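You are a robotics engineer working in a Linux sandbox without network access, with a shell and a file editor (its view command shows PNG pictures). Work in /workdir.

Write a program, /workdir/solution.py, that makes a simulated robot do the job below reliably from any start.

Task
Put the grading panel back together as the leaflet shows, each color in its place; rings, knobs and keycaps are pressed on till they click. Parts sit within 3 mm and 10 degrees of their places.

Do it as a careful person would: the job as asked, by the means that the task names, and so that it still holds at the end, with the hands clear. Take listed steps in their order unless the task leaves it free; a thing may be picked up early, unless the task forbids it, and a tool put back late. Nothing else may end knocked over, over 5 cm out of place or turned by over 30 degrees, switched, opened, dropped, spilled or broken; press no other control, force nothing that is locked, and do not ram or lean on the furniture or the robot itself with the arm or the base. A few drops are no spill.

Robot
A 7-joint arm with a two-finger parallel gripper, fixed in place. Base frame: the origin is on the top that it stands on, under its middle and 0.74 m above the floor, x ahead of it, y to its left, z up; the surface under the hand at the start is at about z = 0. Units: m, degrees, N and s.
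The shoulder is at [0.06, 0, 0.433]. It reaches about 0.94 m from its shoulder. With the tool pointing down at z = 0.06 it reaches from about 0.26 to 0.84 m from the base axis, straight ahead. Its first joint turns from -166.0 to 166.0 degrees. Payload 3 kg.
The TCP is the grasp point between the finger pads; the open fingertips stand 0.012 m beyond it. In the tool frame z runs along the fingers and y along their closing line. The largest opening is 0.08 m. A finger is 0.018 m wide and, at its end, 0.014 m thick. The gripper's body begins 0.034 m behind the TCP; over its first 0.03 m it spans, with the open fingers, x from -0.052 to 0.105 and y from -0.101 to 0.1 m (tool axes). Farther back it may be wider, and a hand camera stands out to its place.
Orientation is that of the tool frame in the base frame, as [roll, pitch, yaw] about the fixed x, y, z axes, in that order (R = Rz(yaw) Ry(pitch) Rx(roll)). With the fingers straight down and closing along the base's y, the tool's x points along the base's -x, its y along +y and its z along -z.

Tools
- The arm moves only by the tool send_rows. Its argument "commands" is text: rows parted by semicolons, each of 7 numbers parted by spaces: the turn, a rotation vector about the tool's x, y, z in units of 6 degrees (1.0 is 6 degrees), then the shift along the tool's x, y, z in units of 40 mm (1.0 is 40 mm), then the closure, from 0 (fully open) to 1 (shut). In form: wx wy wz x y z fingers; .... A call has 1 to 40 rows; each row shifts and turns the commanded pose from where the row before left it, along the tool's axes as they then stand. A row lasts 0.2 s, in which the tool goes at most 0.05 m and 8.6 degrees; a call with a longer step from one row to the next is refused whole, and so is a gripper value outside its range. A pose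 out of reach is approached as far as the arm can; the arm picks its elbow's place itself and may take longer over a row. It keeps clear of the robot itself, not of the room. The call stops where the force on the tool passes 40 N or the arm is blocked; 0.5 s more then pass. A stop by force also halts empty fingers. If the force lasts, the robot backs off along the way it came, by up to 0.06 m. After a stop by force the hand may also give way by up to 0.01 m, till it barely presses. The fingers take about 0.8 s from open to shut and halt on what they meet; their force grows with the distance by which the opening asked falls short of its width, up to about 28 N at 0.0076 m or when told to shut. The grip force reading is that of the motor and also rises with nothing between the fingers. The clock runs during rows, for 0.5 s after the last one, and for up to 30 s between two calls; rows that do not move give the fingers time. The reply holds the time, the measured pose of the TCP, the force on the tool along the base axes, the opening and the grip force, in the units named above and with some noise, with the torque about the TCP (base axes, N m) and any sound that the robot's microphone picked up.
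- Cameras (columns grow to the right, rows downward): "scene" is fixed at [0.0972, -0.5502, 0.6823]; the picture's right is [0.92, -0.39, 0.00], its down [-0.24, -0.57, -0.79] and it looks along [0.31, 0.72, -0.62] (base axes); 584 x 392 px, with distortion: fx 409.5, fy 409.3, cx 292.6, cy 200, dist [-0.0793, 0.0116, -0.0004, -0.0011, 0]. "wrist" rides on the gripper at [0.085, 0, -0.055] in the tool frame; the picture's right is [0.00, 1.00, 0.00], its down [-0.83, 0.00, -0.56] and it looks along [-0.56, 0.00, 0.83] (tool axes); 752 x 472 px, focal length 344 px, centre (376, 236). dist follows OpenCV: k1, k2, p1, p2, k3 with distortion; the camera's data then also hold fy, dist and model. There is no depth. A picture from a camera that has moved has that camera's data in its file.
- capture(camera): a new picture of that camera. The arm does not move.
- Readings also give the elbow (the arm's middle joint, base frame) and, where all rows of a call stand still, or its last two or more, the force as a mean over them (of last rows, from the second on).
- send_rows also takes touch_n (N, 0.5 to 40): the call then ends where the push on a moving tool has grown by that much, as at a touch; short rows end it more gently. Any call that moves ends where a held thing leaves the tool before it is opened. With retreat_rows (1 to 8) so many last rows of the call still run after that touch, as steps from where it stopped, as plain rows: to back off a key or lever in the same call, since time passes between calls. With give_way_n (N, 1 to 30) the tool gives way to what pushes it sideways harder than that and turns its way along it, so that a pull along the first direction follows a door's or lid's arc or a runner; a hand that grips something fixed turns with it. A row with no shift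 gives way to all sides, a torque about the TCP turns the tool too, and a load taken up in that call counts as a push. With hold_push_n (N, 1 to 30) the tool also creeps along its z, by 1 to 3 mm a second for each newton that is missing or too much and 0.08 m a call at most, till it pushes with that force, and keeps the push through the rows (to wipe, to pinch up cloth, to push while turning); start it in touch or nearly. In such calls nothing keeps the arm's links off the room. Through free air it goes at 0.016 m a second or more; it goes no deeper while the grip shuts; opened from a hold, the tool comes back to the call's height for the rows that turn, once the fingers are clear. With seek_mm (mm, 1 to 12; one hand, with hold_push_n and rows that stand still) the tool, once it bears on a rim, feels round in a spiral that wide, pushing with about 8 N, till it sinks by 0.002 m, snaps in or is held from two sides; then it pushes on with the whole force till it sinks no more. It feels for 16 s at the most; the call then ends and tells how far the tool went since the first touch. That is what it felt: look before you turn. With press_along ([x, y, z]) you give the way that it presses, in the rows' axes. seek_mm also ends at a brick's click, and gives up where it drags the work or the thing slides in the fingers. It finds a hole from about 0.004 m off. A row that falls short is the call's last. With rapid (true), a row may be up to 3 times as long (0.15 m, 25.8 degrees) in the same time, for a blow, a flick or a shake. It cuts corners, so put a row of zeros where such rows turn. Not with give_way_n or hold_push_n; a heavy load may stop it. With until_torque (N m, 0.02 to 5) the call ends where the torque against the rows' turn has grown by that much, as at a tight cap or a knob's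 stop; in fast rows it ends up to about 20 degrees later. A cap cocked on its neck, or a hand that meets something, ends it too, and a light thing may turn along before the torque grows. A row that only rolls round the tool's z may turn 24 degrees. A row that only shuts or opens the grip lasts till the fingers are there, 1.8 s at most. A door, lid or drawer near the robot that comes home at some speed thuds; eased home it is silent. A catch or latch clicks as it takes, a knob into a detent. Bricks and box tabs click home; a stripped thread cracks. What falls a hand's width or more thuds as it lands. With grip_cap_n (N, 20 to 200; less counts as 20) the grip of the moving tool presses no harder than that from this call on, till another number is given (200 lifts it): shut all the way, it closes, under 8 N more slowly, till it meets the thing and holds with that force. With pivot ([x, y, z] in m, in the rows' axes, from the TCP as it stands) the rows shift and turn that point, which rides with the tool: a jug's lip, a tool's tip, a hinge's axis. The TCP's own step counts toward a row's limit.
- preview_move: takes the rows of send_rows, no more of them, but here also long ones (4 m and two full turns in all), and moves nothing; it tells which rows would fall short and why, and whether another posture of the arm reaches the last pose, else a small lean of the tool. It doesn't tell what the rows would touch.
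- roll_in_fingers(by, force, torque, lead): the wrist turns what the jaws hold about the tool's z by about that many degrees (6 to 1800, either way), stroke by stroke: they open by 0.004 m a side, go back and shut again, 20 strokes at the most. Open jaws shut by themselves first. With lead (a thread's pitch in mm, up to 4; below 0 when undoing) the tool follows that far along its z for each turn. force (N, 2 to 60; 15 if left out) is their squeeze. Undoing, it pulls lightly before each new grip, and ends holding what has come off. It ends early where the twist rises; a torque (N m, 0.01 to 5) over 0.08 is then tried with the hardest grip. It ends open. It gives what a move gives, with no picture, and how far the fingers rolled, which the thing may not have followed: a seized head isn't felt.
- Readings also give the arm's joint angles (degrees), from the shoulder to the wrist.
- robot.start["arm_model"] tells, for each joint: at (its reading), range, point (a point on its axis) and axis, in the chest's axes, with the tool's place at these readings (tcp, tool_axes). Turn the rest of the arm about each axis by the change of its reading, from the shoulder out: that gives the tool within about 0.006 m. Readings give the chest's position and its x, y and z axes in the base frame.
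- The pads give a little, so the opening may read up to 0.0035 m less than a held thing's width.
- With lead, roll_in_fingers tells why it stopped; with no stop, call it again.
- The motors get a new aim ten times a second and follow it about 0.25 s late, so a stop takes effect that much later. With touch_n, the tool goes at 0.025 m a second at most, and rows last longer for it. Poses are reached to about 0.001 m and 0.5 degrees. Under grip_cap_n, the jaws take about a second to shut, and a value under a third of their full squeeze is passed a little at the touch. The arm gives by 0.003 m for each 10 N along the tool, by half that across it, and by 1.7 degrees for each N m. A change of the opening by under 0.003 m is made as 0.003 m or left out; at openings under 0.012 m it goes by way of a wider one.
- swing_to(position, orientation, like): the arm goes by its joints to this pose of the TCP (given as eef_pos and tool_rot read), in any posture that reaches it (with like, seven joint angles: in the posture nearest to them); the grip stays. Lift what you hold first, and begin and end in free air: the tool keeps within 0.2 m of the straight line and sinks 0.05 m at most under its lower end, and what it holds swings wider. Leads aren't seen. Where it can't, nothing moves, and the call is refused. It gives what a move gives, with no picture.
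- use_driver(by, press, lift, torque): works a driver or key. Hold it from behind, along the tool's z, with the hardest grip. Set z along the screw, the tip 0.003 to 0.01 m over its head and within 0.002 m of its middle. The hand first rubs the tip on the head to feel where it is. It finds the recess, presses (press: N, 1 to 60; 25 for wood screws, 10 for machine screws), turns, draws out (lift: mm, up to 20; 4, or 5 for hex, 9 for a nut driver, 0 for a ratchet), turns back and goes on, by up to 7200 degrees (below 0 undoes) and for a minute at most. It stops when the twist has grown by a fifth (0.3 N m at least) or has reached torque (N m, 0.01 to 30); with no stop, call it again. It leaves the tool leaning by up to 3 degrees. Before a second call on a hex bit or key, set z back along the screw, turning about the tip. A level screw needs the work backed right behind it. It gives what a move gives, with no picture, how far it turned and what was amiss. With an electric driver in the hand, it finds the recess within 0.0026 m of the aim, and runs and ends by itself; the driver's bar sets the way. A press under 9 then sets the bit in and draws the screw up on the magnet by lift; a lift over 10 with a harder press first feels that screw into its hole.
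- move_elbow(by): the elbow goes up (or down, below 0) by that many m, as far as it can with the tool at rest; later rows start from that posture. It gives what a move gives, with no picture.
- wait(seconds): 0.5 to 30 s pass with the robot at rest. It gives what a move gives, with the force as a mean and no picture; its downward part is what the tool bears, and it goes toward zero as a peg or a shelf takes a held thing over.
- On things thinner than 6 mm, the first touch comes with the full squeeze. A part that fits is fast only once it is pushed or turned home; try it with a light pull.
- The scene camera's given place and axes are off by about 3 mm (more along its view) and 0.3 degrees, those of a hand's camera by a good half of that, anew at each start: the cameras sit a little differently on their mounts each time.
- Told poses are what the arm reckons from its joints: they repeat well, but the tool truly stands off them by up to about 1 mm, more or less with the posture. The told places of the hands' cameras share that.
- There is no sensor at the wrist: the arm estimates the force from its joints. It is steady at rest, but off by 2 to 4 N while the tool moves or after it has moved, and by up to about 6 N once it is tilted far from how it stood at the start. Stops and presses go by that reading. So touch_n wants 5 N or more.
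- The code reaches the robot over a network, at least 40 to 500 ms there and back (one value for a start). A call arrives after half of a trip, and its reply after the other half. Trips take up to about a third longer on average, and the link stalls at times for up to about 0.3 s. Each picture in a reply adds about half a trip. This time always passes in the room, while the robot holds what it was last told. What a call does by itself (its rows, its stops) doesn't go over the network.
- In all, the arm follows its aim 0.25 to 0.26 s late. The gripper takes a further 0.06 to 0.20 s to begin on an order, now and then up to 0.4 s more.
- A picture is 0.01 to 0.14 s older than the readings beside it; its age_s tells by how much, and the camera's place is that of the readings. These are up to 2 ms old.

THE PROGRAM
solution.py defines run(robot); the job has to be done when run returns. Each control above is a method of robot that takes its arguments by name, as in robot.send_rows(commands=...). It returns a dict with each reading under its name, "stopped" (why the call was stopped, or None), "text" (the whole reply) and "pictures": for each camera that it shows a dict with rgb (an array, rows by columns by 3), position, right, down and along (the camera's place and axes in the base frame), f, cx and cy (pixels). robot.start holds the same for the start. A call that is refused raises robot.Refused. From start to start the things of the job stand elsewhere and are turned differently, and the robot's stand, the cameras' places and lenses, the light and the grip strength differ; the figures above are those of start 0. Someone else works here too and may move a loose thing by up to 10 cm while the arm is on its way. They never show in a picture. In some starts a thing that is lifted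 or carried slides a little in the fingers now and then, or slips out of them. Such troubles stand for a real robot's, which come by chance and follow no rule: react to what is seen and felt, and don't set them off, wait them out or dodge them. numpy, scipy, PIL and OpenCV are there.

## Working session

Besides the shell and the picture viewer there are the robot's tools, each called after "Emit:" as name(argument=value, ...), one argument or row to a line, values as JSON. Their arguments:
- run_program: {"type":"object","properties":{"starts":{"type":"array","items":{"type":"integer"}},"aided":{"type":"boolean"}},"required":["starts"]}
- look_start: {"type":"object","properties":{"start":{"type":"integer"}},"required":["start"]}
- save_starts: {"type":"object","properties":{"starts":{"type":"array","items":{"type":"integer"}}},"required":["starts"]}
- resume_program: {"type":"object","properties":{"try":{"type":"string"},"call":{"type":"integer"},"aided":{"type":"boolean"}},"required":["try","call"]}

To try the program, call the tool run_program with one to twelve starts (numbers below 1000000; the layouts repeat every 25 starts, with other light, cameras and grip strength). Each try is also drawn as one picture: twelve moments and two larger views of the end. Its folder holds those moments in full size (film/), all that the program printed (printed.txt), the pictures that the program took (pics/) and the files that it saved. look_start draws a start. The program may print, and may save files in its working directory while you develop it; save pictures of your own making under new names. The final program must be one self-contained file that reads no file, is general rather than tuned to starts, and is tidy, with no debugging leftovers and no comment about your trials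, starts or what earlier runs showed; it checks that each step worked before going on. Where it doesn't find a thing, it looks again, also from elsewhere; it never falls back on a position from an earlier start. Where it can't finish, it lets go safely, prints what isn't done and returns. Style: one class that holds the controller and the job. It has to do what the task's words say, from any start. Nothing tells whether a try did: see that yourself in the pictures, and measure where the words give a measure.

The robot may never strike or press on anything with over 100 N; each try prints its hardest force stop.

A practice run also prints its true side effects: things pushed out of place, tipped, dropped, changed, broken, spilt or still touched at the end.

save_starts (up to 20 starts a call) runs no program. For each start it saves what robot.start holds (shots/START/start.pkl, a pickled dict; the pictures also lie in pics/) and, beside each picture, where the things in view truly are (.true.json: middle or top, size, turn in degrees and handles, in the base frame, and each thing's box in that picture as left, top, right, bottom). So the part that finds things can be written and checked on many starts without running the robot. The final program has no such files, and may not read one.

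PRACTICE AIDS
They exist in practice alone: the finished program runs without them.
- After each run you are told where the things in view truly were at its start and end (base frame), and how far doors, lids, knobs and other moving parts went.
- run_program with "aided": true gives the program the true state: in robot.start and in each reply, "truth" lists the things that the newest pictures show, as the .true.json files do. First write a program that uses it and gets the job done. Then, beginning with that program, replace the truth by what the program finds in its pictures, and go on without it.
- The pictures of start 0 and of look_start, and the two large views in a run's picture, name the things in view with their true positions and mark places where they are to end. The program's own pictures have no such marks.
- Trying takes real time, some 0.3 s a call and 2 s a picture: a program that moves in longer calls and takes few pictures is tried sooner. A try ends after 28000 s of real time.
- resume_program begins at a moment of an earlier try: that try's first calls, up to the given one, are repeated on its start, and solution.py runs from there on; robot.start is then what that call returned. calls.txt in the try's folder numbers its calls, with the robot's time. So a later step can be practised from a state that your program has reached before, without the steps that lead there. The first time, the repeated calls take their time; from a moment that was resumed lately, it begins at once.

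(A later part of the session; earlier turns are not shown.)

```bash
cd /workdir; ls; ls src dev runs; wc -l src/*.py; cat src/a_head.py src/b_init.py
```

```text
dev
pics
runs
shots
solution.py
src
start0
dev:
a.jpg
a.png
b.jpg
ba.pkl
base.py
base2.py
build.py
geo.py
lay.py
m_scene0.jpg
m_scene1.jpg
m_scene2.jpg
m_wrist0.jpg
m_wrist1.jpg
m_wrist2.jpg
mont.py
off.py
show.py
t1.py
t10.py
t11.py
t12.py
t13.py
t2.py
t3.py
t4.py
t5.py
t6.py
t6b.py
t7.py
t8.py
t9.py
x_log.py
x_survey.py

runs:
002_start1
004_start0
005_start0
006_start0
007_start0
008_start10
009_start1
009_start10
009_start14
009_start18
009_start20
009_start22
009_start3
009_start4

src:
a_head.py
b_init.py
c_see.py
d_search.py
e_plan.py
f_job.py
  203 src/a_head.py
  106 src/b_init.py
  450 src/c_see.py
   83 src/d_search.py
   71 src/e_plan.py
  196 src/f_job.py
 1109 total
"""Reassembles the grading panel in the order of its leaflet.

The hand camera finds the panel by its print and calibrates itself on it. Each part is
then found by its outline and colour, gripped (with a leaning hand where the arm's own
stand or its reach demand that), set on its seat and pressed till it clicks.
Lengths are in m, angles in degrees, forces in N.
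"""
from types import SimpleNamespace as Record

import cv2
import numpy as np
from scipy.optimize import least_squares
from scipy.spatial.transform import Rotation

UP = np.array([0.0, 0.0, 1.0])
NONE = np.zeros(3)

# The parts. profile: (half width, height over the foot) from the foot up; faces: the same
# for the edges of a pale top; tips: how far over the foot the fingertips grip; seated:
# height of the foot on the panel; entry: how far over that the part meets its post.
KINDS = {
    "ball": Record(width=0.034, height=0.034, tips=0.0125, seated=0.012, entry=0.018, profile=None),
    "ring": Record(width=0.058, height=0.014, tips=0.005, seated=0.0265, entry=0.005,
                   profile=[(0.029, 0.0), (0.029, 0.0125), (0.0275, 0.014)],
                   faces=[(0.0292, 0.0124), (0.0159, 0.011)]),
    "knob": Record(width=0.018, height=0.018, tips=0.005, seated=0.0285, entry=0.0095,
                   profile=[(0.0089, 0.0), (0.0089, 0.0173), (0.0081, 0.018)], faces=[(0.0089, 0.0178)]),
    "keycap": Record(width=0.019, height=0.015, tips=0.003, seated=0.0295, entry=0.005,
                     profile=[(0.0094, 0.0), (0.0094, 0.010), (0.0079, 0.015)]),
}
HUES = {"knob": {"red": 0, "green": 112, "blue": 226},
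        "keycap": {"orange": 23, "yellow": 50, "teal": 172, "purple": 278}}
PAINT = {"black": (45, 45, 48), "grey": (115, 115, 120), "white": (205, 200, 195),
         "silver": (170, 170, 170), "red": (165, 45, 40), "green": (60, 125, 50),
         "blue": (45, 65, 150), "yellow": (185, 155, 45), "teal": (45, 135, 125),
         "orange": (185, 90, 40), "purple": (105, 55, 135), "panel": (65, 65, 68)}

# The panel in its own frame: u along the rows, v from the trackballs toward the knobs.
PANEL_HALF = np.array([0.145, 0.090])
PANEL_TOP = 0.026
TRAY_FLOOR = 0.004
KNOBS = ["red", "green", "blue", "white", "white", "white"]
KEYS = ["yellow", "yellow", "teal", "teal", "orange", "orange", "purple", "purple"]
WELL_UV = [(0.092 * (i - 1), -0.047) for i in range(3)]
KNOB_UV = [(0.0459 * (i - 2.5), 0.06705) for i in range(6)]
KEY_UV = [(0.03296 * (i - 3.5), 0.0201) for i in range(8)]
# The leaflet's steps, each a list of (kind, colour, place).
LEAFLET = [
    [("ball", colour, uv) for colour, uv in zip(["black", "grey", "white"], WELL_UV)],
    [("ring", "silver", uv) for uv in WELL_UV],
    [("knob", KNOBS[i], KNOB_UV[i]) for i in range(0, 3)],
    [("knob", KNOBS[i], KNOB_UV[i]) for i in range(3, 6)],
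    [("keycap", KEYS[i], KEY_UV[i]) for i in range(0, 4)],
    [("keycap", KEYS[i], KEY_UV[i]) for i in range(4, 8)],
]
# The marks printed on the panel, as (form, colour, place).
MARKS = ([("circle", colour, uv) for colour, uv in zip(KNOBS, KNOB_UV)]
         + [("bar", colour, (u, 0.00715)) for colour, (u, _) in zip(KEYS, KEY_UV)]
         + [(form, "white", (0.0919 * i - 0.1101, -0.0822))
            for i, form in enumerate(["loop", "loop", "dot"])])
# What stands on a bare seat, as (half width, top).
POSTS = {"ball": (0.021, 0.030), "knob": (0.0035, 0.038), "keycap": (0.0045, 0.034)}

# The robot: its shoulder axis, the plate that it stands on, and boxes round the hand in
# the tool frame, each as its lowest and highest corner.
SHOULDER = np.array([0.06, 0.0, 0.433])
PLATE = ((-0.2, -0.125, 0.07), (0.15, 0.225, 0.10))
HAND = [((-0.022, -0.101, -0.100), (0.022, 0.101, -0.034)),
        ((-0.052, -0.022, -0.100), (-0.022, 0.022, -0.047)),
        ((0.066, -0.018, -0.075), (0.100, 0.018, -0.043))]
# One finger, with y counted outward from its pad.
FINGER = [((-0.009, 0.0, -0.006), (0.009, 0.014, 0.012)),
          ((-0.010, 0.006, -0.020), (0.010, 0.021, -0.006)),
          ((-0.0105, 0.010, -0.036), (0.0105, 0.027, -0.020))]
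FULL_OPENING = 0.08
CAMERA_PITCH = 34.3
CARRY_HEIGHT = 0.09
SURVEY_HEIGHT = 0.33
LEANS = (0, 12, -12, 25, -25, 35, 45, 52)
FINGER_GAP = 0.007


def turn(axis, degrees):
    return Rotation.from_rotvec(np.radians(degrees) * np.asarray(axis, float)).as_matrix()


def unit(vectors):
    return vectors / (np.linalg.norm(vectors, axis=-1, keepdims=True) + 1e-12)


def wrap(angle, period=360.0):
    return (angle + period / 2) % period - period / 2


def heading(degrees):
    return np.array([np.cos(np.radians(degrees)), np.sin(np.radians(degrees)), 0.0])


def polar(point):
    """Distance and bearing of a point from the shoulder axis."""
    x, y = np.asarray(point)[:2] - SHOULDER[:2]
    return np.hypot(x, y), np.degrees(np.arctan2(y, x))


def tool_pose(position, yaw, lean=0.0):
    """A pose with the camera's side facing yaw and the fingers leaning toward that side.

    twist is the yaw against the arm's bearing. Both are counted as the last joint winds,
    so that no turn from one yaw to another leads through that joint's stop.
    """
    axes = turn(UP, yaw) @ np.diag([1.0, -1.0, -1.0]) @ turn((0, 1, 0), lean)
    bearing = polar(position - 0.2 * axes[:, 2])[1]
    twist = (yaw - bearing - 45) % 360 + 45
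    return Record(position=np.array(position, float), yaw=bearing + twist, lean=lean, axes=axes, twist=twist)


def shifted(pose, by):
    return tool_pose(pose.position + by, pose.yaw, pose.lean)


def backed(pose, distance):
    return shifted(pose, -distance * pose.axes[:, 2])


def between(start, goal, share):
    return tool_pose(*(getattr(start, key) * (1 - share) + getattr(goal, key) * share
                       for key in ("position", "yaw", "lean")))


def in_open(pose, height=None):
    """The pose moved to a distance from the robot at which the hand can turn freely."""
    distance, bearing = polar(pose.position)
    height = pose.position[2] if height is None else height
    wanted = np.clip(distance, 0.30 if height < 0.13 else 0.34, 0.70)
    return shifted(pose, (wanted - distance) * heading(bearing) + (height - pose.position[2]) * UP)


def stretch(pose):
    """The least distance from the shoulder to the wrist with the tool at this pose."""
    x, y, z = pose.axes.T @ (backed(pose, 0.21).position - SHOULDER)
    return np.hypot(np.hypot(x, y) - 0.088, z)


def as_text(rows):
    return "; ".join(" ".join(f"{value:.5f}" for value in row) for row in rows)


def camera_axes(picture):
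    return Rotation.from_matrix(np.stack([picture[key] for key in ("right", "down", "along")], 1)).as_matrix()


def box_points(box, spacing=1.0):
    """Points on the surface of a box."""
    ticks = [np.linspace(a, b, 2 + int((b - a) / spacing)) for a, b in zip(*box)]
    points = np.stack(np.meshgrid(*ticks), -1).reshape(-1, 3)
    return points[(np.isclose(points, box[0]) | np.isclose(points, box[1])).any(1)]


def finger_points(opening, side, spacing=1.0):
    points = np.vstack([box_points(box, spacing) for box in FINGER])
    return (points + (0, opening / 2, 0)) * (1, side, 1)


def rim(half, z, square=False, count=32):
    """A level circle or square round the z axis."""
    angles = np.arange(count) * 2 * np.pi / count
    xy = np.stack([np.cos(angles), np.sin(angles)], 1)
    if square:
        xy /= np.abs(xy).max(1, keepdims=True)
    return np.c_[half * xy, np.full(count, z)]


def project(view, points):
    """Pixel indices of points in the base frame."""
    local = (points - view.origin) @ view.axes
    return view.centre + view.focal * local[..., :2] / np.maximum(local[..., 2:], 1e-3)


def on_level(view, pixels, z):
    """Where the rays through these pixels meet the height z."""
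    flat = (np.asarray(pixels, float) - view.centre) / view.focal
    rays = np.concatenate([flat, np.ones_like(flat[..., :1])], -1) @ view.axes.T
    return view.origin + rays * (z - view.origin[2]) / np.minimum(rays[..., 2:], -1e-3)


def sample(image, pixels):
    """Values of an image at a 2-D array of pixels; zero outside of it."""
    return cv2.remap(image, np.clip(pixels, -1e4, 1e4).astype(np.float32), None, cv2.INTER_LINEAR)


def vertex(before, middle, after):
    """Offset of the peak of a parabola through three samples."""
    return np.clip(0.5 * (before - after) / np.minimum(before - 2 * middle + after, -1e-9), -1, 1)


def opponents(rgb):
    """Brightness and two colour axes."""
    return np.float32(rgb) @ np.float32([[1 / 3, 1 / 3, 1 / 3], [0.9, -0.9, 0], [0.45, 0.45, -0.9]]).T


def tones(rgb):
    return opponents(np.log(np.float32(rgb) + 25))


class PanelJob:
    """The controller, what it knows of the table, and the steps of the job."""

    def __init__(self, robot):
        self.robot = robot
        self.state = robot.start
        self.aim = self.measured()
        self.closure = 0.0
        self.clicked = False
        camera = robot.start["pictures"]["wrist"]
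        self.mount_axes = self.aim.axes.T @ camera_axes(camera)
        self.mount_place = self.aim.axes.T @ (camera["position"] - self.aim.position)
        self.mount_error = np.zeros(6)
        self.panel = None
        self.steps = [[Record(kind=kind, colour=colour, uv=uv, done=False) for kind, colour, uv in step]
                      for step in LEAFLET]
        self.seats = [seat for step in self.steps for seat in step]
        self.parts = []
        self.free_spots = []
        self.held = None
        self.last_place = None

    # ---------------------------------------------------------------- the arm

    def measured(self):
        """The pose of the tool as the arm reads it."""
        axes = Rotation.from_euler("xyz", self.state["tool_rot"], degrees=True).as_matrix()
        pose = tool_pose(self.state["eef_pos"], np.degrees(np.arctan2(axes[0, 1], -axes[1, 1])),
                         np.degrees(np.arcsin(axes[2, 0])))
        pose.axes = axes
        return pose

    def rows(self, poses, stride, swing):
        """Rows from the commanded pose through these poses, in steps of at most stride and swing."""
        rows, last = [], self.aim
        for start, goal in zip([self.aim] + poses, poses):
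            count = int(np.ceil(max(np.linalg.norm(goal.position - start.position) / stride,
                                    np.hypot(goal.yaw - start.yaw, goal.lean - start.lean) / swing) - 1e-6))
            for index in range(count):
                pose = between(start, goal, (index + 1) / count)
                spin = Rotation.from_matrix(last.axes.T @ pose.axes).as_rotvec(degrees=True)
                shift = last.axes.T @ (pose.position - last.position)
                rows.append([*spin / 6, *shift / 0.04, self.closure])
                last = pose
        return rows

    def still(self, count=1):
        return [[0, 0, 0, 0, 0, 0, self.closure]] * count

    def send(self, rows, **options):
        """Sends rows, listens for a click and checks that a held part is still there."""
        for first in range(0, len(rows), 40):
            self.state = self.robot.send_rows(commands=as_text(rows[first:first + 40]), **options)
            self.clicked |= any(sound in str(self.state.get("heard")) for sound in ("snap", "click"))
            if self.held and self.state["opening"] < 0.6 * KINDS[self.held.kind].width:
                self.aim = self.measured()
                raise RuntimeError("the part slipped out of the fingers")
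            if self.state["stopped"]:
                break

    def move(self, *poses, stride=0.045, **options):
        """Moves through the poses; true if the last one was reached without a stop."""
        self.send(self.rows(list(poses), stride, 7.5) + self.still(), **options)
        now, goal = self.measured(), poses[-1]
        miss = np.linalg.norm(now.position - goal.position)
        askew = np.degrees(Rotation.from_matrix(now.axes.T @ goal.axes).magnitude())
        self.aim = now if self.state["stopped"] or miss > 0.0015 or askew > 0.7 else goal
        return not self.state["stopped"] and miss < 0.01 and askew < 4

    def go(self, *poses, **options):
        """Moves through free air."""
        if not self.move(*poses, **options):
            raise RuntimeError(self.state["stopped"] or "a pose was out of reach")

    def settle(self, pose):
        """Takes out what the tool stands off a pose that it has gone to."""
        for _ in range(3):
            now = self.measured()
            if np.linalg.norm((now.position - pose.position)[:2]) < 0.0005:
                return
            self.aim = now
            self.go(pose)

    def set_opening(self, opening):
        self.closure = float(np.clip(1 - opening / FULL_OPENING, 0, 1))
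        self.send(self.still())

    def in_reach(self, poses):
        """Whether the arm can go through these poses from where it is."""
        try:
            reply = self.robot.preview_move(commands=as_text(self.rows(poses, 0.3, 45) + self.still()))
        except self.robot.Refused:
            return False
        return "fall short" not in reply["text"]

    def route(self, goal):
        """A way to a pose that keeps above the parts and off the robot's stand."""
        height = max(self.aim.position[2], goal.position[2], CARRY_HEIGHT)
        start, end = (in_open(pose, height) for pose in (self.aim, goal))
        across = [in_open(between(start, end, share), height) for share in (0.25, 0.5, 0.75)]
        return [in_open(self.aim), start, *across, end, in_open(goal), goal]

    def travel(self, goal):
        self.go(*self.route(goal))
```

```bash
cd /workdir; cat src/c_see.py
```

```text
    # ---------------------------------------------------------------- pictures

    def make_view(self, picture):
        """Wraps a picture of the hand camera together with the tool's pose in it."""
        rgb = np.ascontiguousarray(picture["rgb"], np.uint8)
        told = camera_axes(picture)
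        view = Record(rgb=rgb, told_origin=np.array(picture["position"], float), told_axes=told,
                      focal=picture["f"], centre=np.array([picture["cx"], picture["cy"]]) - 0.5,
                      tones=cv2.GaussianBlur(tones(rgb), (0, 0), 0.8),
                      colours=cv2.GaussianBlur(opponents(rgb), (0, 0), 0.8),
                      free=np.ones(rgb.shape[:2], np.float32))
        view.tool_axes = told @ self.mount_axes.T
        view.tool = view.told_origin - view.tool_axes @ self.mount_place
        self.correct(view, self.mount_error)
        for side in (-1, 1):
            self.blank(view, view.free, finger_points(self.state["opening"], side)
                       @ view.tool_axes.T + view.tool)
        self.blank(view, view.free, box_points(PLATE, 0.02))
        return view

    def look(self):
        return self.make_view(self.robot.capture(camera="wrist")["pictures"]["wrist"])

    @staticmethod
    def correct(view, error):
        """Moves the camera by an error of its mount, given in mm and degrees."""
        view.origin = view.told_origin + view.told_axes @ error[:3] / 1000
        view.axes = view.told_axes @ turn(error[3:], 1.0)

    @staticmethod
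    def blank(view, mask, points):
        """Clears the pixels that a convex body covers."""
        points = points[(points - view.origin) @ view.axes[:, 2] > 0.01]
        if len(points):
            hull = cv2.convexHull(np.round(project(view, points)).astype(np.int32))
            cv2.fillConvexPoly(mask, hull, 0)
            cv2.polylines(mask, [hull], True, 0, 3)

    # ---------------------------------------------------------------- the panel

    @staticmethod
    def on_panel(panel, uv, height=PANEL_TOP):
        """Base-frame points of a panel (x, y, z of its foot, yaw), from places on it."""
        uv = np.asarray(uv, float)
        return (panel[:3] + uv[..., :1] * heading(panel[3]) + uv[..., 1:] * heading(panel[3] + 90)
                + height * UP)

    def panel_uv(self, points):
        return ((points - self.panel[:3]) @ turn(UP, self.panel[3]))[..., :2]

    def seated_part(self, seat, panel=None):
        """The part of a seat as it stands once it is home."""
        panel = self.panel if panel is None else panel
        kind = KINDS[seat.kind]
        return Record(kind=seat.kind, colour=seat.colour, axes=turn(UP, panel[3]),
                      centre=self.on_panel(panel, seat.uv, kind.seated + kind.height / 2))

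    @staticmethod
    def mark_pattern(form, u, v):
        """Where a mark has ink, and the surroundings that it is matched in."""
        radius = np.hypot(u, v)
        if form == "circle":
            return abs(radius - 0.0115) < 0.0013, abs(radius - 0.0116) < 0.0027
        if form == "bar":
            return (abs(u) < 0.0093) & (abs(v) < 0.0014), (abs(u) < 0.012) & (abs(v) < 0.0028)
        return (radius < 0.0035) & (radius > (0.0023 if form == "loop" else -1)), radius < 0.005

    def panel_drawing(self, pitch):
        """The panel from above in its present state, with a strip of table round it."""
        half = PANEL_HALF + 0.012
        u, v = np.meshgrid(*[np.arange(-h, h, 0.001) + 0.0005 for h in half])
        image = np.full(u.shape + (3,), 130, np.float32)
        image[(abs(u) < PANEL_HALF[0]) & (abs(v) < PANEL_HALF[1])] = PAINT["panel"]
        for form, colour, (mu, mv) in MARKS:
            image[self.mark_pattern(form, u - mu, v - mv)[0]] = PAINT[colour]
            if form != "loop" and mv > 0:
                lower = 0.019 if form == "circle" else 0.005
                image[(abs(u - mu) < 0.009) & (abs(v - mv + lower) < 0.002)] = 125
        for seat in sorted(self.seats, key=lambda seat: seat.kind != "ring"):
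            radius = np.hypot(u - seat.uv[0], v - seat.uv[1])
            if seat.done:
                image[radius < KINDS[seat.kind].width / 2] = PAINT[seat.colour]
            elif seat.kind != "ring":
                image[radius < (0.018 if seat.kind == "ball" else 0.004)] = (
                    35 if seat.kind == "ball" else 170)
        size = tuple(int(n) for n in np.round(2 * half / pitch))
        return tones(cv2.resize(image, size, interpolation=cv2.INTER_AREA))

    def match_drawing(self, view, middle, span, yaws, pitch):
        """The best (score, panel pose) for each yaw, in a square round middle."""
        drawing = cv2.GaussianBlur(self.panel_drawing(pitch), (0, 0), 0.8)
        image = cv2.GaussianBlur(view.tones, (0, 0), pitch / 0.0025)
        mean = image.mean((0, 1))
        image = (image - mean) * view.free[..., None]
        ticks = np.arange(-span, span, pitch) + pitch / 2
        grid = np.stack(np.meshgrid(ticks, ticks), -1)
        found = []
        for yaw in yaws:
            frame = np.array([middle[0], middle[1], 0.0, yaw])
            flat = sample(image, project(view, self.on_panel(frame, grid)))
            flat[::2, ::2] += 0.05
            _, score, _, corner = cv2.minMaxLoc(cv2.matchTemplate(flat, drawing, cv2.TM_CCOEFF_NORMED))
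            uv = (np.array(corner) + np.array(drawing.shape[1::-1]) / 2) * pitch - span
            found.append((score, np.r_[self.on_panel(frame, uv, 0.0), yaw]))
        return sorted(found, key=lambda item: -item[0])

    def search_panel(self, view):
        """Looks for the panel anywhere in a picture; true if its print was found."""
        middle = on_level(view, view.centre, PANEL_TOP)
        tried = []
        for _, rough in self.match_drawing(view, middle, 0.56, range(0, 360, 5), 0.004):
            if any(abs(wrap(rough[3] - yaw)) < 12 for yaw in tried):
                continue
            tried.append(rough[3])
            _, guess = self.match_drawing(view, rough, 0.19, rough[3] + np.arange(-5, 6), 0.0015)[0]
            if self.track_panel(view, guess, needed=9):
                return True
            if len(tried) == 4:
                break
        return False

    def match_marks(self, view, panel, reach):
        """The places of the visible marks on the panel and their pixels."""
        free = view.free.copy()
        for seat in self.seats:
            if seat.done:
                self.blank(view, free, self.body(self.seated_part(seat, panel)))
            elif seat.kind in ("knob", "keycap"):
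                half, top = POSTS[seat.kind]
                post = np.vstack([rim(half, PANEL_TOP), rim(half, top)])
                self.blank(view, free, post + self.on_panel(panel, seat.uv, 0.0))
        if self.held:
            self.blank(view, free, self.body(self.carried(view)))
        pitch = 0.0004
        margin = int(reach / pitch)
        places, pixels = [], []
        for form, colour, uv in MARKS:
            half = {"circle": 37, "bar": 31}.get(form, 13) + margin
            ticks = np.arange(-half, half + 1) * pitch
            grid = np.stack(np.meshgrid(ticks, ticks), -1)
            inner = (slice(margin, -margin),) * 2
            lookup = project(view, self.on_panel(panel, grid + uv))
            ink, around = self.mark_pattern(form, *np.moveaxis(grid[inner], -1, 0))
            mask = around & (sample(free, lookup[inner]) > 0.99)
            if mask.sum() < (0.45 if form == "circle" else 0.85) * around.sum():
                continue
            patch = sample(view.tones, lookup) @ (tones(PAINT[colour]) - tones(PAINT["panel"]))
            pixel = np.linalg.norm(self.on_panel(panel, uv) - view.origin) / view.focal
            pattern = cv2.GaussianBlur(ink.astype(np.float32), (0, 0), max(1.0, pixel / pitch))
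            scores = np.nan_to_num(cv2.matchTemplate(
                patch, pattern, cv2.TM_CCOEFF_NORMED, mask=mask.astype(np.float32)), posinf=0.0)
            _, score, _, (i, j) = cv2.minMaxLoc(scores)
            if 0.72 < score <= 1.0 and 0 < min(i, j) and max(i, j) < 2 * margin:
                shift = np.array([i + vertex(*scores[j, i - 1:i + 2]),
                                  j + vertex(*scores[j - 1:j + 2, i])]) - margin
                places.append(uv)
                pixels.append(project(view, self.on_panel(panel, uv + shift * pitch)))
        return np.reshape(places, (-1, 2)), np.reshape(pixels, (-1, 2))

    def track_panel(self, view, guess=None, needed=3):
        """Refines the panel's pose from its marks; true if enough of them agree."""
        panel = self.panel if guess is None else guess
        scale = np.array([0.001, 0.001, 0.001, 0.5])
        for reach in (0.006, 0.002):
            places, pixels = self.match_marks(view, panel, reach)
            if len(places) < needed:
                return False

            def misses(step, start=panel, places=places, pixels=pixels):
                pose = start + step * scale
                seen = project(view, self.on_panel(pose, places)) - pixels
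                return np.r_[seen.ravel(), 0.02 * step, 300 * pose[2]]

            fit = least_squares(misses, np.zeros(4), loss="soft_l1", f_scale=0.4)
            panel = panel + fit.x * scale
        agreeing = np.linalg.norm(fit.fun[:pixels.size].reshape(-1, 2), axis=1) < 1.5
        if agreeing.sum() < max(needed, 0.6 * len(places)):
            return False
        self.panel = panel
        return True

    def fit_mount(self, sightings):
        """Solves for the error of the camera's mount from (view, places, pixels) of the marks."""
        scale = np.array([0.001, 0.001, 0.001, 1.0])
        weights = np.array([0, 0, 0.3, 0, 0.1, 0.1, 0.1, 1, 1, 1])

        def misses(x):
            for view, places, pixels in sightings:
                self.correct(view, x[4:])
                yield project(view, self.on_panel(x[:4] * scale, places)) - pixels

        fit = least_squares(lambda x: np.r_[np.vstack(list(misses(x))).ravel(), weights * x],
                            np.r_[self.panel / scale, self.mount_error], loss="soft_l1", f_scale=0.4)
        self.panel, self.mount_error = fit.x[:4] * scale, fit.x[4:]

    # ---------------------------------------------------------------- the parts

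    @staticmethod
    def body(part):
        """Points whose convex hull is the part."""
        kind = KINDS[part.kind]
        radius = kind.width / 2
        profile = kind.profile or [(radius * np.sin(a), radius * (1 - np.cos(a)))
                                   for a in np.linspace(0.2, np.pi - 0.2, 9)]
        points = [rim(half, z - kind.height / 2, part.kind == "keycap") for half, z in profile]
        return np.vstack(points) @ part.axes.T + part.centre

    def outline(self, view, part):
        """Points on the edges that a part shows, and the outward normals of their images."""
        kind = KINDS[part.kind]
        loops = []
        if part.kind == "ball":
            sight = part.centre - view.origin
            share = kind.width / 2 / np.linalg.norm(sight)
            across = unit(np.cross(sight, view.axes[:, 0]))
            frame = np.stack([across, np.cross(unit(sight), across), unit(sight)])
            loops.append(part.centre + rim(np.sqrt(1 - share ** 2), -share) @ frame * kind.width / 2)
        else:
            upright = (view.origin - part.centre) @ part.axes[:, 2] > kind.height
            pale = part.colour in ("white", "silver")
            if not (pale and upright):
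                points = self.body(part)
                hull = cv2.convexHull(project(view, points).astype(np.float32), returnPoints=False)
                loops.append(points[hull[:, 0]])
            else:
                loops += [rim(half, z - kind.height / 2) @ part.axes.T + part.centre for half, z in kind.faces]
        points, normals = [], []
        for loop in loops:
            loop = np.vstack([loop, loop[:1]])
            arc = np.r_[0, np.cumsum(np.linalg.norm(np.diff(project(view, loop), axis=0), axis=1))]
            spots = [np.stack([np.interp((np.arange(40) + at) / 40 * arc[-1], arc, coordinate)
                               for coordinate in loop.T], 1) for at in (0.2, 0.5, 0.8)]
            before, pixels, after = (project(view, spot) for spot in spots)
            normal = unit((after - before)[:, ::-1] * (1, -1))
            points.append(spots[1])
            normals.append(normal * np.sign(np.sum(normal * (pixels - pixels.mean(0)))))
        return np.vstack(points), np.vstack(normals)

    def find_edges(self, view, part, reach):
        """For each visible outline point, the offset and strength of the edge beside it."""
        points, normals = self.outline(view, part)
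        pixels = project(view, points)
        shown = sample(view.free, pixels[None])[0] > 0.99
        if part.kind == "ball":
            foot = part.centre - 0.012 * UP
            shown &= np.linalg.norm(on_level(view, pixels, foot[2]) - foot, axis=1) > 0.016
        steps = np.arange(-2 * reach - 2, 2 * reach + 3) / 2
        lines = pixels[:, None] + steps[:, None] * normals[:, None]
        along = (normals[:, ::-1] * (1, -1))[:, None]
        profiles = sum(sample(view.colours, lines + k * along) for k in (-1, 0, 1)) / 3
        slopes = (profiles[:, 2:] - profiles[:, :-2]) / (profiles[..., :1].mean(1, keepdims=True) + 25)
        coloured = part.colour in HUES.get(part.kind, ())
        strength = np.linalg.norm(slopes * ((0.3, 1, 1) if coloured else (1, 1, 1)), axis=2)
        peaks = (strength[:, 1:-1] >= strength[:, 2:]) & (strength[:, 1:-1] >= strength[:, :-2])
        merit = peaks * np.minimum(strength[:, 1:-1], 0.08) * np.exp(-0.5 * (steps[2:-2] / reach) ** 2)
        rows, best = np.arange(len(points)), merit.argmax(1) + 1
        offsets = steps[best + 1] + vertex(*(strength[rows, best + k] for k in (-1, 0, 1))) / 2
        found = strength[rows, best] * (merit.max(1) > 0) * shown
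        return Record(points=points, normals=normals, offsets=offsets, strength=found, shown=shown)

    def fit_part(self, view, part, freedoms, reaches=(4, 3, 2, 2)):
        """Fits a part to the edges in a picture.

        A freedom is (shift, turn, spread): what one unit of it does to the part, and by how
        many units it may be off. The result's quality is the share of the outline with an edge.
        """
        part = Record(**vars(part))
        shifts, turns, spreads = (np.array(column, float) for column in zip(*freedoms))
        total = np.zeros(len(freedoms))
        for reach in reaches:
            edges = self.find_edges(view, part, reach)
            motions = shifts[:, None] + np.cross(np.radians(turns)[:, None], edges.points - part.centre)
            moves = project(view, edges.points + motions) - project(view, edges.points)
            slopes = (moves * edges.normals).sum(2).T
            step = np.zeros(len(freedoms))
            for tolerance in (reach, reach / 2, reach / 3):
                weights = (edges.strength / (edges.strength + 0.04)
                           / (1 + ((edges.offsets - slopes @ step) / tolerance) ** 2) ** 2)
                step = np.linalg.solve((slopes.T * weights) @ slopes + np.diag(spreads ** -2.0),
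                                       (slopes.T * weights) @ edges.offsets - total / spreads ** 2)
            total += step
            part.centre = part.centre + step @ shifts
            part.axes = turn(step @ turns, 1.0) @ part.axes
        edges = self.find_edges(view, part, 3)
        slack = max(0.7, 0.0004 * view.focal / np.linalg.norm(part.centre - view.origin))
        support = np.minimum(edges.strength / 0.03, 1) * np.exp(-0.5 * (edges.offsets / slack) ** 2)
        part.shown = edges.shown.mean()
        part.quality = support.sum() / max(edges.shown.sum(), 0.6 * len(support))
        return part

    def fit_loose(self, view, part, reaches):
        """Fits a resting part, which may slide, turn about the vertical and lie a little deeper."""
        freedoms = [((0.001, 0, 0), NONE, 20), ((0, 0.001, 0), NONE, 20),
                    (0.001 * unit(part.centre - view.origin), NONE, 1)]
        if part.kind == "keycap":
            freedoms.append((NONE, UP, 30))
        fit = self.fit_part(view, part, freedoms, reaches)
        fit.centre = on_level(view, project(view, fit.centre), part.centre[2])
        return fit

    def trust(self, view, part):
        """How sure it is that a fitted part is a real one, and no print or piece of cable.

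        A real part has its outline, plain ground round it and, if it is a ball, a shadow under it.
        """
        kind = KINDS[part.kind]
        pixels = project(view, np.vstack([self.body(part), part.centre + rim(0.42 * kind.width, -kind.height / 2)]))
        ways = rim(1.0, 0.0, count=48)[:, :2]
        border = pixels[(pixels @ ways.T).argmax(0)]
        scale = view.focal / np.linalg.norm(part.centre - view.origin)
        around = np.stack([border + ways * (2.5 + scale * gap) for gap in (0.002, 0.005, 0.008, 0.011)])
        shown = sample(view.free, around) > 0.99
        if shown.mean() < 0.5:
            return 0.0
        slopes = [(sample(view.tones, around + step) - sample(view.tones, around - step)) / 2 for step in np.eye(2)]
        clutter = np.percentile(np.linalg.norm(np.dstack(slopes), axis=2)[shown], 80)
        trust = part.quality * np.interp(clutter, (0.035, 0.07), (1.0, 0.4))
        if part.kind == "ball":
            foot = part.centre - kind.height / 2 * UP
            pixels = project(view, self.outline(view, part)[0])
            pixels += 2.0 * unit(pixels - pixels.mean(0))
            nearest = np.argsort(np.linalg.norm(on_level(view, pixels, foot[2]) - foot, axis=1))[:8]
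            shadow = (np.median(sample(view.tones, around)[shown][:, 0])
                      - np.median(sample(view.tones, pixels[None, nearest])[0, :, 0]))
            trust *= np.interp(shadow, (0.05, 0.2), (0.4, 1.0))
        return trust

    def shade(self, view, part):
        """The colour of a part's face and of what lies round it."""
        kind = KINDS[part.kind]
        spread = 0.75 if part.kind == "ring" else 0.5
        lift = 0.0 if part.kind == "ball" else kind.height / 2
        face = part.centre + rim(spread * kind.width / 2, lift)
        ground = part.centre + rim(kind.width / 2 + 0.018, -kind.height / 2)
        colours = []
        for points in (face, ground):
            pixels = project(view, points)[None]
            shown = sample(view.free, pixels)[0] > 0.99
            values = sample(view.rgb, pixels)[0][shown]
            colours.append(np.median(values, axis=0) if len(values) else np.ones(3))
        return colours

    def name_colour(self, view, part):
        """The colour of a fitted part, or None if no such part has it."""
        face, ground = self.shade(view, part)
        hue, saturation, _ = cv2.cvtColor(np.float32(face)[None, None], cv2.COLOR_RGB2HSV)[0, 0]
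        part.lightness = face.mean() / max(ground.mean(), 1.0)
        if saturation > 0.33 and part.kind in HUES:
            hues = {**HUES["knob"], **HUES["keycap"]}
            colour = min(hues, key=lambda name: abs(wrap(hues[name] - hue)))
            return colour if colour in HUES[part.kind] else None
        if part.kind == "ball" and (saturation < 0.33 or part.lightness < 0.5):
            return "grey"
        if saturation < 0.33 and part.kind == "ring":
            return "silver"
        return "white" if part.kind == "knob" and part.lightness > 1.05 else None

    def colour_guesses(self, view, floor):
        """Rough places of coloured knobs and keycaps, from patches of their hues."""
        hsv = cv2.cvtColor(cv2.GaussianBlur(view.rgb, (0, 0), 1).astype(np.float32), cv2.COLOR_RGB2HSV)
        vivid = (hsv[..., 1] > 0.36) & (hsv[..., 2] > 25) & (view.free > 0)
        names = [(kind, colour) for kind in HUES for colour in HUES[kind]]
        nearest = np.argmin([abs(wrap(hsv[..., 0] - HUES[kind][colour])) for kind, colour in names], 0)
        for index, (kind, colour) in enumerate(names):
            mask = cv2.morphologyEx(np.uint8(vivid & (nearest == index)), cv2.MORPH_OPEN, np.ones((3, 3)))
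            _, _, stats, middles = cv2.connectedComponentsWithStats(mask)
            for area, pixel in zip(stats[1:, cv2.CC_STAT_AREA], middles[1:]):
                centre = on_level(view, pixel, floor + KINDS[kind].height / 2)
                depth = (centre - view.origin) @ view.axes[:, 2]
                if 0.3 < area / (0.02 * view.focal / depth) ** 2 < 3.0:
                    yield [Record(kind=kind, colour=colour, centre=centre, axes=turn(UP, yaw))
                           for yaw in ((0, 22, 45, 67) if kind == "keycap" else (0,))]

    def round_guesses(self, view, kind, floor):
        """Rough places of balls, rings or white knobs, from the circles that they show."""
        image = cv2.GaussianBlur(view.tones, (0, 0), 0.8)
        slopes = (cv2.Sobel(image, cv2.CV_32F, 1, 0) + 1j * cv2.Sobel(image, cv2.CV_32F, 0, 1)) / 8
        energy = (abs(slopes) ** 2).sum(2)
        doubled = (slopes ** 2).sum(2) / (energy + 0.007 ** 2) * view.free
        field = np.float32(np.dstack([doubled.real, doubled.imag]))
        busy = cv2.blur(np.float32(energy / (energy + 0.04 ** 2)), (5, 5))
        shape = KINDS[kind]
        radii, height = ([shape.width / 2], shape.height / 2) if kind == "ball" else (
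            [half for half, _ in shape.faces], shape.faces[0][1])
        pixels = np.float32(np.stack(np.meshgrid(*[np.arange(0, n, 2) for n in busy.shape[::-1]]), -1))
        centres = on_level(view, pixels, floor + height)
        sight = centres - view.origin
        axes, spokes = np.eye(3)[:2], np.float32(rim(1.0, 0.0, count=20))
        if kind == "ball":
            across = unit(np.cross(sight, UP))
            axes, spokes = [across, np.cross(unit(sight), across)], spokes[spokes[:, 1] < 0.7]
        a, b = (np.float32(project(view, centres + 0.001 * axis) - pixels) * 1000 for axis in axes)
        scores = np.zeros(pixels.shape[:2], np.float32)
        for cos, sin, _ in spokes:
            spoke = a * cos + b * sin
            x, y = np.moveaxis(unit(b * cos - a * sin), -1, 0)
            for radius in radii:
                value = sample(field, pixels + radius * spoke)
                scores -= (value[..., 0] * (x * x - y * y) + value[..., 1] * 2 * x * y) / len(radii)
            scores -= 0.6 * sample(busy, pixels + (radii[0] + 0.01) * spoke)
        scores *= (np.linalg.norm(sight, axis=2) < 0.7) / len(spokes)
        peaks = (scores == cv2.dilate(scores, np.ones((3, 3)))) & (scores > 0.3)
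        colour = {"ball": "grey", "ring": "silver", "knob": "white"}[kind]
        for index in np.argsort(-scores[peaks])[:25]:
            centre = centres[peaks][index] + (shape.height / 2 - height) * UP
            yield [Record(kind=kind, colour=colour, centre=centre, axes=np.eye(3))]

    def detect(self, view):
        """The loose parts in a picture, each with one sighting, the surest first."""
        wanted = {(seat.kind, seat.colour) for seat in self.seats if not seat.done}
        guesses = [[part] for part in self.parts if self.in_sight(view, part)]
        guesses += self.colour_guesses(view, TRAY_FLOOR)
        for kind, colours in (("ball", ("black", "grey", "white")), ("ring", ("silver",)), ("knob", ("white",))):
            if any((kind, colour) in wanted for colour in colours):
                guesses += self.round_guesses(view, kind, TRAY_FLOOR)
        fits = []
        for starts in guesses:
            first = starts[0]
            if self.on_table(first.centre):
                reaches = (4, 3, 2, 2) if first.colour in HUES.get(first.kind, ()) else (2, 2, 2)
                fit = max((self.fit_loose(view, start, reaches) for start in starts), key=lambda fit: fit.quality)
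                colour = fit.quality > 0.45 and fit.shown > 0.6 and self.name_colour(view, fit)
                if colour == fit.colour or (colour and fit.kind == "ball"):
                    fit.trust = self.trust(view, fit)
                    fits.append(fit)
        found = []
        for fit in sorted(fits, key=lambda fit: -fit.trust):
            if fit.trust > 0.3 and not any(self.overlap(fit, other) for other in found):
                found.append(fit)
        return found

    @staticmethod
    def overlap(part, other):
        room = 0.4 * (KINDS[part.kind].width + KINDS[other.kind].width)
        return np.linalg.norm((part.centre - other.centre)[:2]) < room

    def in_sight(self, view, part):
        """Whether a picture would show all of a part, from near enough."""
        sight = part.centre - view.origin
        border = project(view, part.centre + 1.2 * (self.body(part) - part.centre))
        return (np.linalg.norm(sight) < 0.65 and unit(sight)[2] < -0.55
                and sample(view.free, border[None]).min() > 0.99)

    def on_table(self, point):
        """Whether a loose part could rest on the table at this point."""
        if polar(point)[0] > 1.0 or (np.all(point[:2] > np.add(PLATE[0][:2], 0.02))
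                                     and np.all(point[:2] < np.subtract(PLATE[1][:2], 0.02))):
            return False
        return self.panel is None or np.any(abs(self.panel_uv(point)) > PANEL_HALF)
```

```bash
cd /workdir; cat src/d_search.py src/e_plan.py
```

```text
    # ---------------------------------------------------------------- looking round

    @staticmethod
    def lookout(target):
        """A high pose from which the camera sees a point on the table."""
        distance, bearing = polar(target)
        stand = np.clip(distance, 0.35, 0.44)
        lean = CAMERA_PITCH - np.degrees(np.arctan2(distance - stand + 0.10, SURVEY_HEIGHT + 0.08))
        return tool_pose(np.r_[SHOULDER[:2], SURVEY_HEIGHT] + stand * heading(bearing), bearing + 180,
                         np.clip(lean, 0, 40))

    def scan(self, around):
        """Yields pictures from high up that cover the table, beginning near a point."""
        targets = [(SHOULDER + distance * heading(bearing))[:2]
                   for distance, bearings in ((0.22, range(-75, 76, 30)), (0.55, range(-75, 76, 25)))
                   for bearing in bearings]
        for target in sorted(targets, key=lambda target: np.linalg.norm(target - around[:2])):
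            self.travel(self.lookout(target))
            yield self.look()

    def find_panel(self, around):
        if not any(self.search_panel(view) for view in self.scan(around)):
            raise RuntimeError("the panel was not found")

    def panel_lookout(self, twist, height):
        """A pose over the panel from which the camera sees all of it."""
        yaw = polar(self.panel)[1] + twist
        return in_open(tool_pose(np.r_[self.panel[:2], height] + 0.02 * heading(yaw), yaw, 12))

    def calibrate(self):
        """Finds how the camera sits on the hand, from pictures of the panel from four sides."""
        sightings = []
        for twist in (100, 180, 260, 340):
            pose = self.panel_lookout(twist, 0.19)
            if self.in_reach(self.route(pose)):
                self.travel(pose)
                view = self.look()
                if self.track_panel(view, needed=6) or self.search_panel(view):
                    sightings.append((view, *self.match_marks(view, self.panel, 0.002)))
        self.fit_mount(sightings)
        for view, _, _ in sightings:
            self.note(view)

    def note(self, view):
        """Brings the list of loose parts up to date with a picture."""
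        found, unseen = [], self.parts
        for fit in self.detect(view):
            fit.range = np.linalg.norm(fit.centre - view.origin)
            fit.sightings = [Record(origin=view.origin, trust=fit.trust, lightness=fit.lightness)]
            part = next((part for part in unseen if self.same(part, fit)), fit)
            unseen = [other for other in unseen if other is not part]
            sightings = fit.sightings + [sighting for sighting in part.sightings
                                         if np.linalg.norm(sighting.origin - view.origin) > 0.04]
            if fit.range < 1.3 * part.range:
                vars(part).update(vars(fit))
            part.sightings, part.seen_from = sightings[:4], view.origin
            if part.kind == "ball":
                lightness = np.median([sighting.lightness for sighting in part.sightings])
                part.colour = "black" if lightness < 0.55 else "grey" if lightness < 1.05 else "white"
            found.append(part)
        self.parts = found + [part for part in unseen if not self.in_sight(view, part)]

    @staticmethod
    def same(part, other):
        return (part.kind == other.kind and (part.kind == "ball" or part.colour == other.colour)
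                and np.linalg.norm((part.centre - other.centre)[:2]) < 0.01)

    def sure_parts(self, seat=None):
        """The loose parts that were seen well from two places; with a seat, those that belong there."""
        return [part for part in self.parts if sum(sighting.trust > 0.5 for sighting in part.sightings) >= 2
                and (seat is None or (part.kind, part.colour) == (seat.kind, seat.colour))]

    def missing(self, seats):
        """Those of the seats for which too few parts are known."""
        return [seat for seat in seats if len(self.sure_parts(seat)) < sum(
            (other.kind, other.colour) == (seat.kind, seat.colour) for other in seats)]

    def survey(self, seats, around):
        """Looks over the table till a part for each of these seats is known."""
        views = self.scan(around)
        while self.missing(seats) and (view := next(views, None)):
            self.note(view)

    # ---------------------------------------------------------------- planning grips

    @staticmethod
    def grip_pose(part, yaw, lean):
        """The pose at which the pads lie on a part's axis, the fingertips just over its foot."""
        kind = KINDS[part.kind]
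        if part.kind == "keycap":
            yaw += wrap(np.degrees(np.arctan2(part.axes[1, 0], part.axes[0, 0])) - yaw, 90)
        pad = 0.009 * (np.cos(np.radians(lean)) + abs(np.sin(np.radians(lean))))
        return backed(tool_pose(part.centre + (kind.tips + pad - kind.height / 2) * UP, yaw, lean), 0.003)

    def obstacles(self, target):
        """Upright cylinders round what stands near a target, as rows of x, y, radius and top."""
        rows = [[*self.on_panel(self.panel, seat.uv)[:2], *POSTS[seat.kind]]
                for seat in self.seats if seat.kind in POSTS and not seat.done]
        for part in self.sure_parts() + [self.seated_part(seat) for seat in self.seats if seat.done]:
            kind = KINDS[part.kind]
            radius = kind.width * (0.62 if part.kind == "keycap" else 0.5)
            rows.append([*part.centre[:2], radius, part.centre[2] + kind.height / 2])
        rows = np.reshape(rows, (-1, 4))
        distance = np.linalg.norm(rows[:, :2] - target.centre[:2], axis=1)
        return rows[(distance > 0.004) & (distance < 0.2)]

    def clearance(self, target, pose):
        """The least room round the hand, open for a part, on its way in to a pose."""
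        opening = KINDS[target.kind].width + 2 * FINGER_GAP
        fingers = np.vstack([finger_points(opening, side, 0.006) for side in (-1, 1)])
        hand = np.vstack([box_points(box, 0.008) for box in HAND])
        points = np.vstack([fingers, hand]) @ pose.axes.T + pose.position
        way = np.vstack([points[::3] + step for step in (0.02 * UP, -0.03 * pose.axes[:, 2])] + [points])
        rooms = [np.maximum(PLATE[0] - way, way - PLATE[1]).max(1).min() - 0.002]
        low = points[points[:, 2] < 0.065]
        for x, y, radius, top in self.obstacles(target):
            rooms.append(np.maximum(np.hypot(low[:, 0] - x, low[:, 1] - y) - radius, low[:, 2] - top).min())
        beside = (abs(self.panel_uv(points)) - PANEL_HALF).max(1)
        over_panel = np.maximum(beside, points[:, 2] - PANEL_TOP)
        rooms.append(over_panel.min() + 0.008 * (beside[0] < 0))
        rooms.append(min(over_panel[len(fingers):].min(), points[len(fingers):, 2].min() - 0.008))
        return min(rooms)

    def grips(self, target, leans=LEANS):
        """The poses at which the hand has room to hold a part, the easiest first."""
        poses = []
        for lean in leans:
            for yaw in range(0, 360, 90 if target.kind == "keycap" else 15):
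                pose = self.grip_pose(target, yaw, lean)
                if 80 < pose.twist < 375 and stretch(pose) < 0.708:
                    room = self.clearance(target, pose)
                    cramped = max(0.0, 0.24 - polar(backed(pose, 0.21).position)[0])
                    pose.cost = (abs(lean) / 10 + 0.5 * (lean < 0) + abs(pose.twist - 180) / 180
                                 + max(0.0, 0.01 - room) / 0.004 + cramped / 0.04)
                    if room > 0.002:
                        poses.append(pose)
        return sorted(poses, key=lambda pose: pose.cost)

    def reachable(self, pose):
        """Whether the arm gets to a grip by way of its hovering pose, with a little to spare."""
        if not hasattr(pose, "reachable"):
            inward = -0.004 * heading(polar(pose.position)[1])
            pose.reachable = self.in_reach(self.route(backed(pose, 0.06)) + [
                shifted(pose, 0.02 * UP), pose, shifted(pose, inward - 0.003 * UP)])
        return pose.reachable

    def pair(self, picks, places):
        """The easiest pick for which there is a place with the same lean."""
        pairs = [(pick, place) for pick in picks for place in places if pick.lean == place.lean]
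        for pick, place in sorted(pairs, key=lambda pair: pair[0].cost + pair[1].cost):
            if self.reachable(pick) and self.reachable(place):
                return pick
        return None
```

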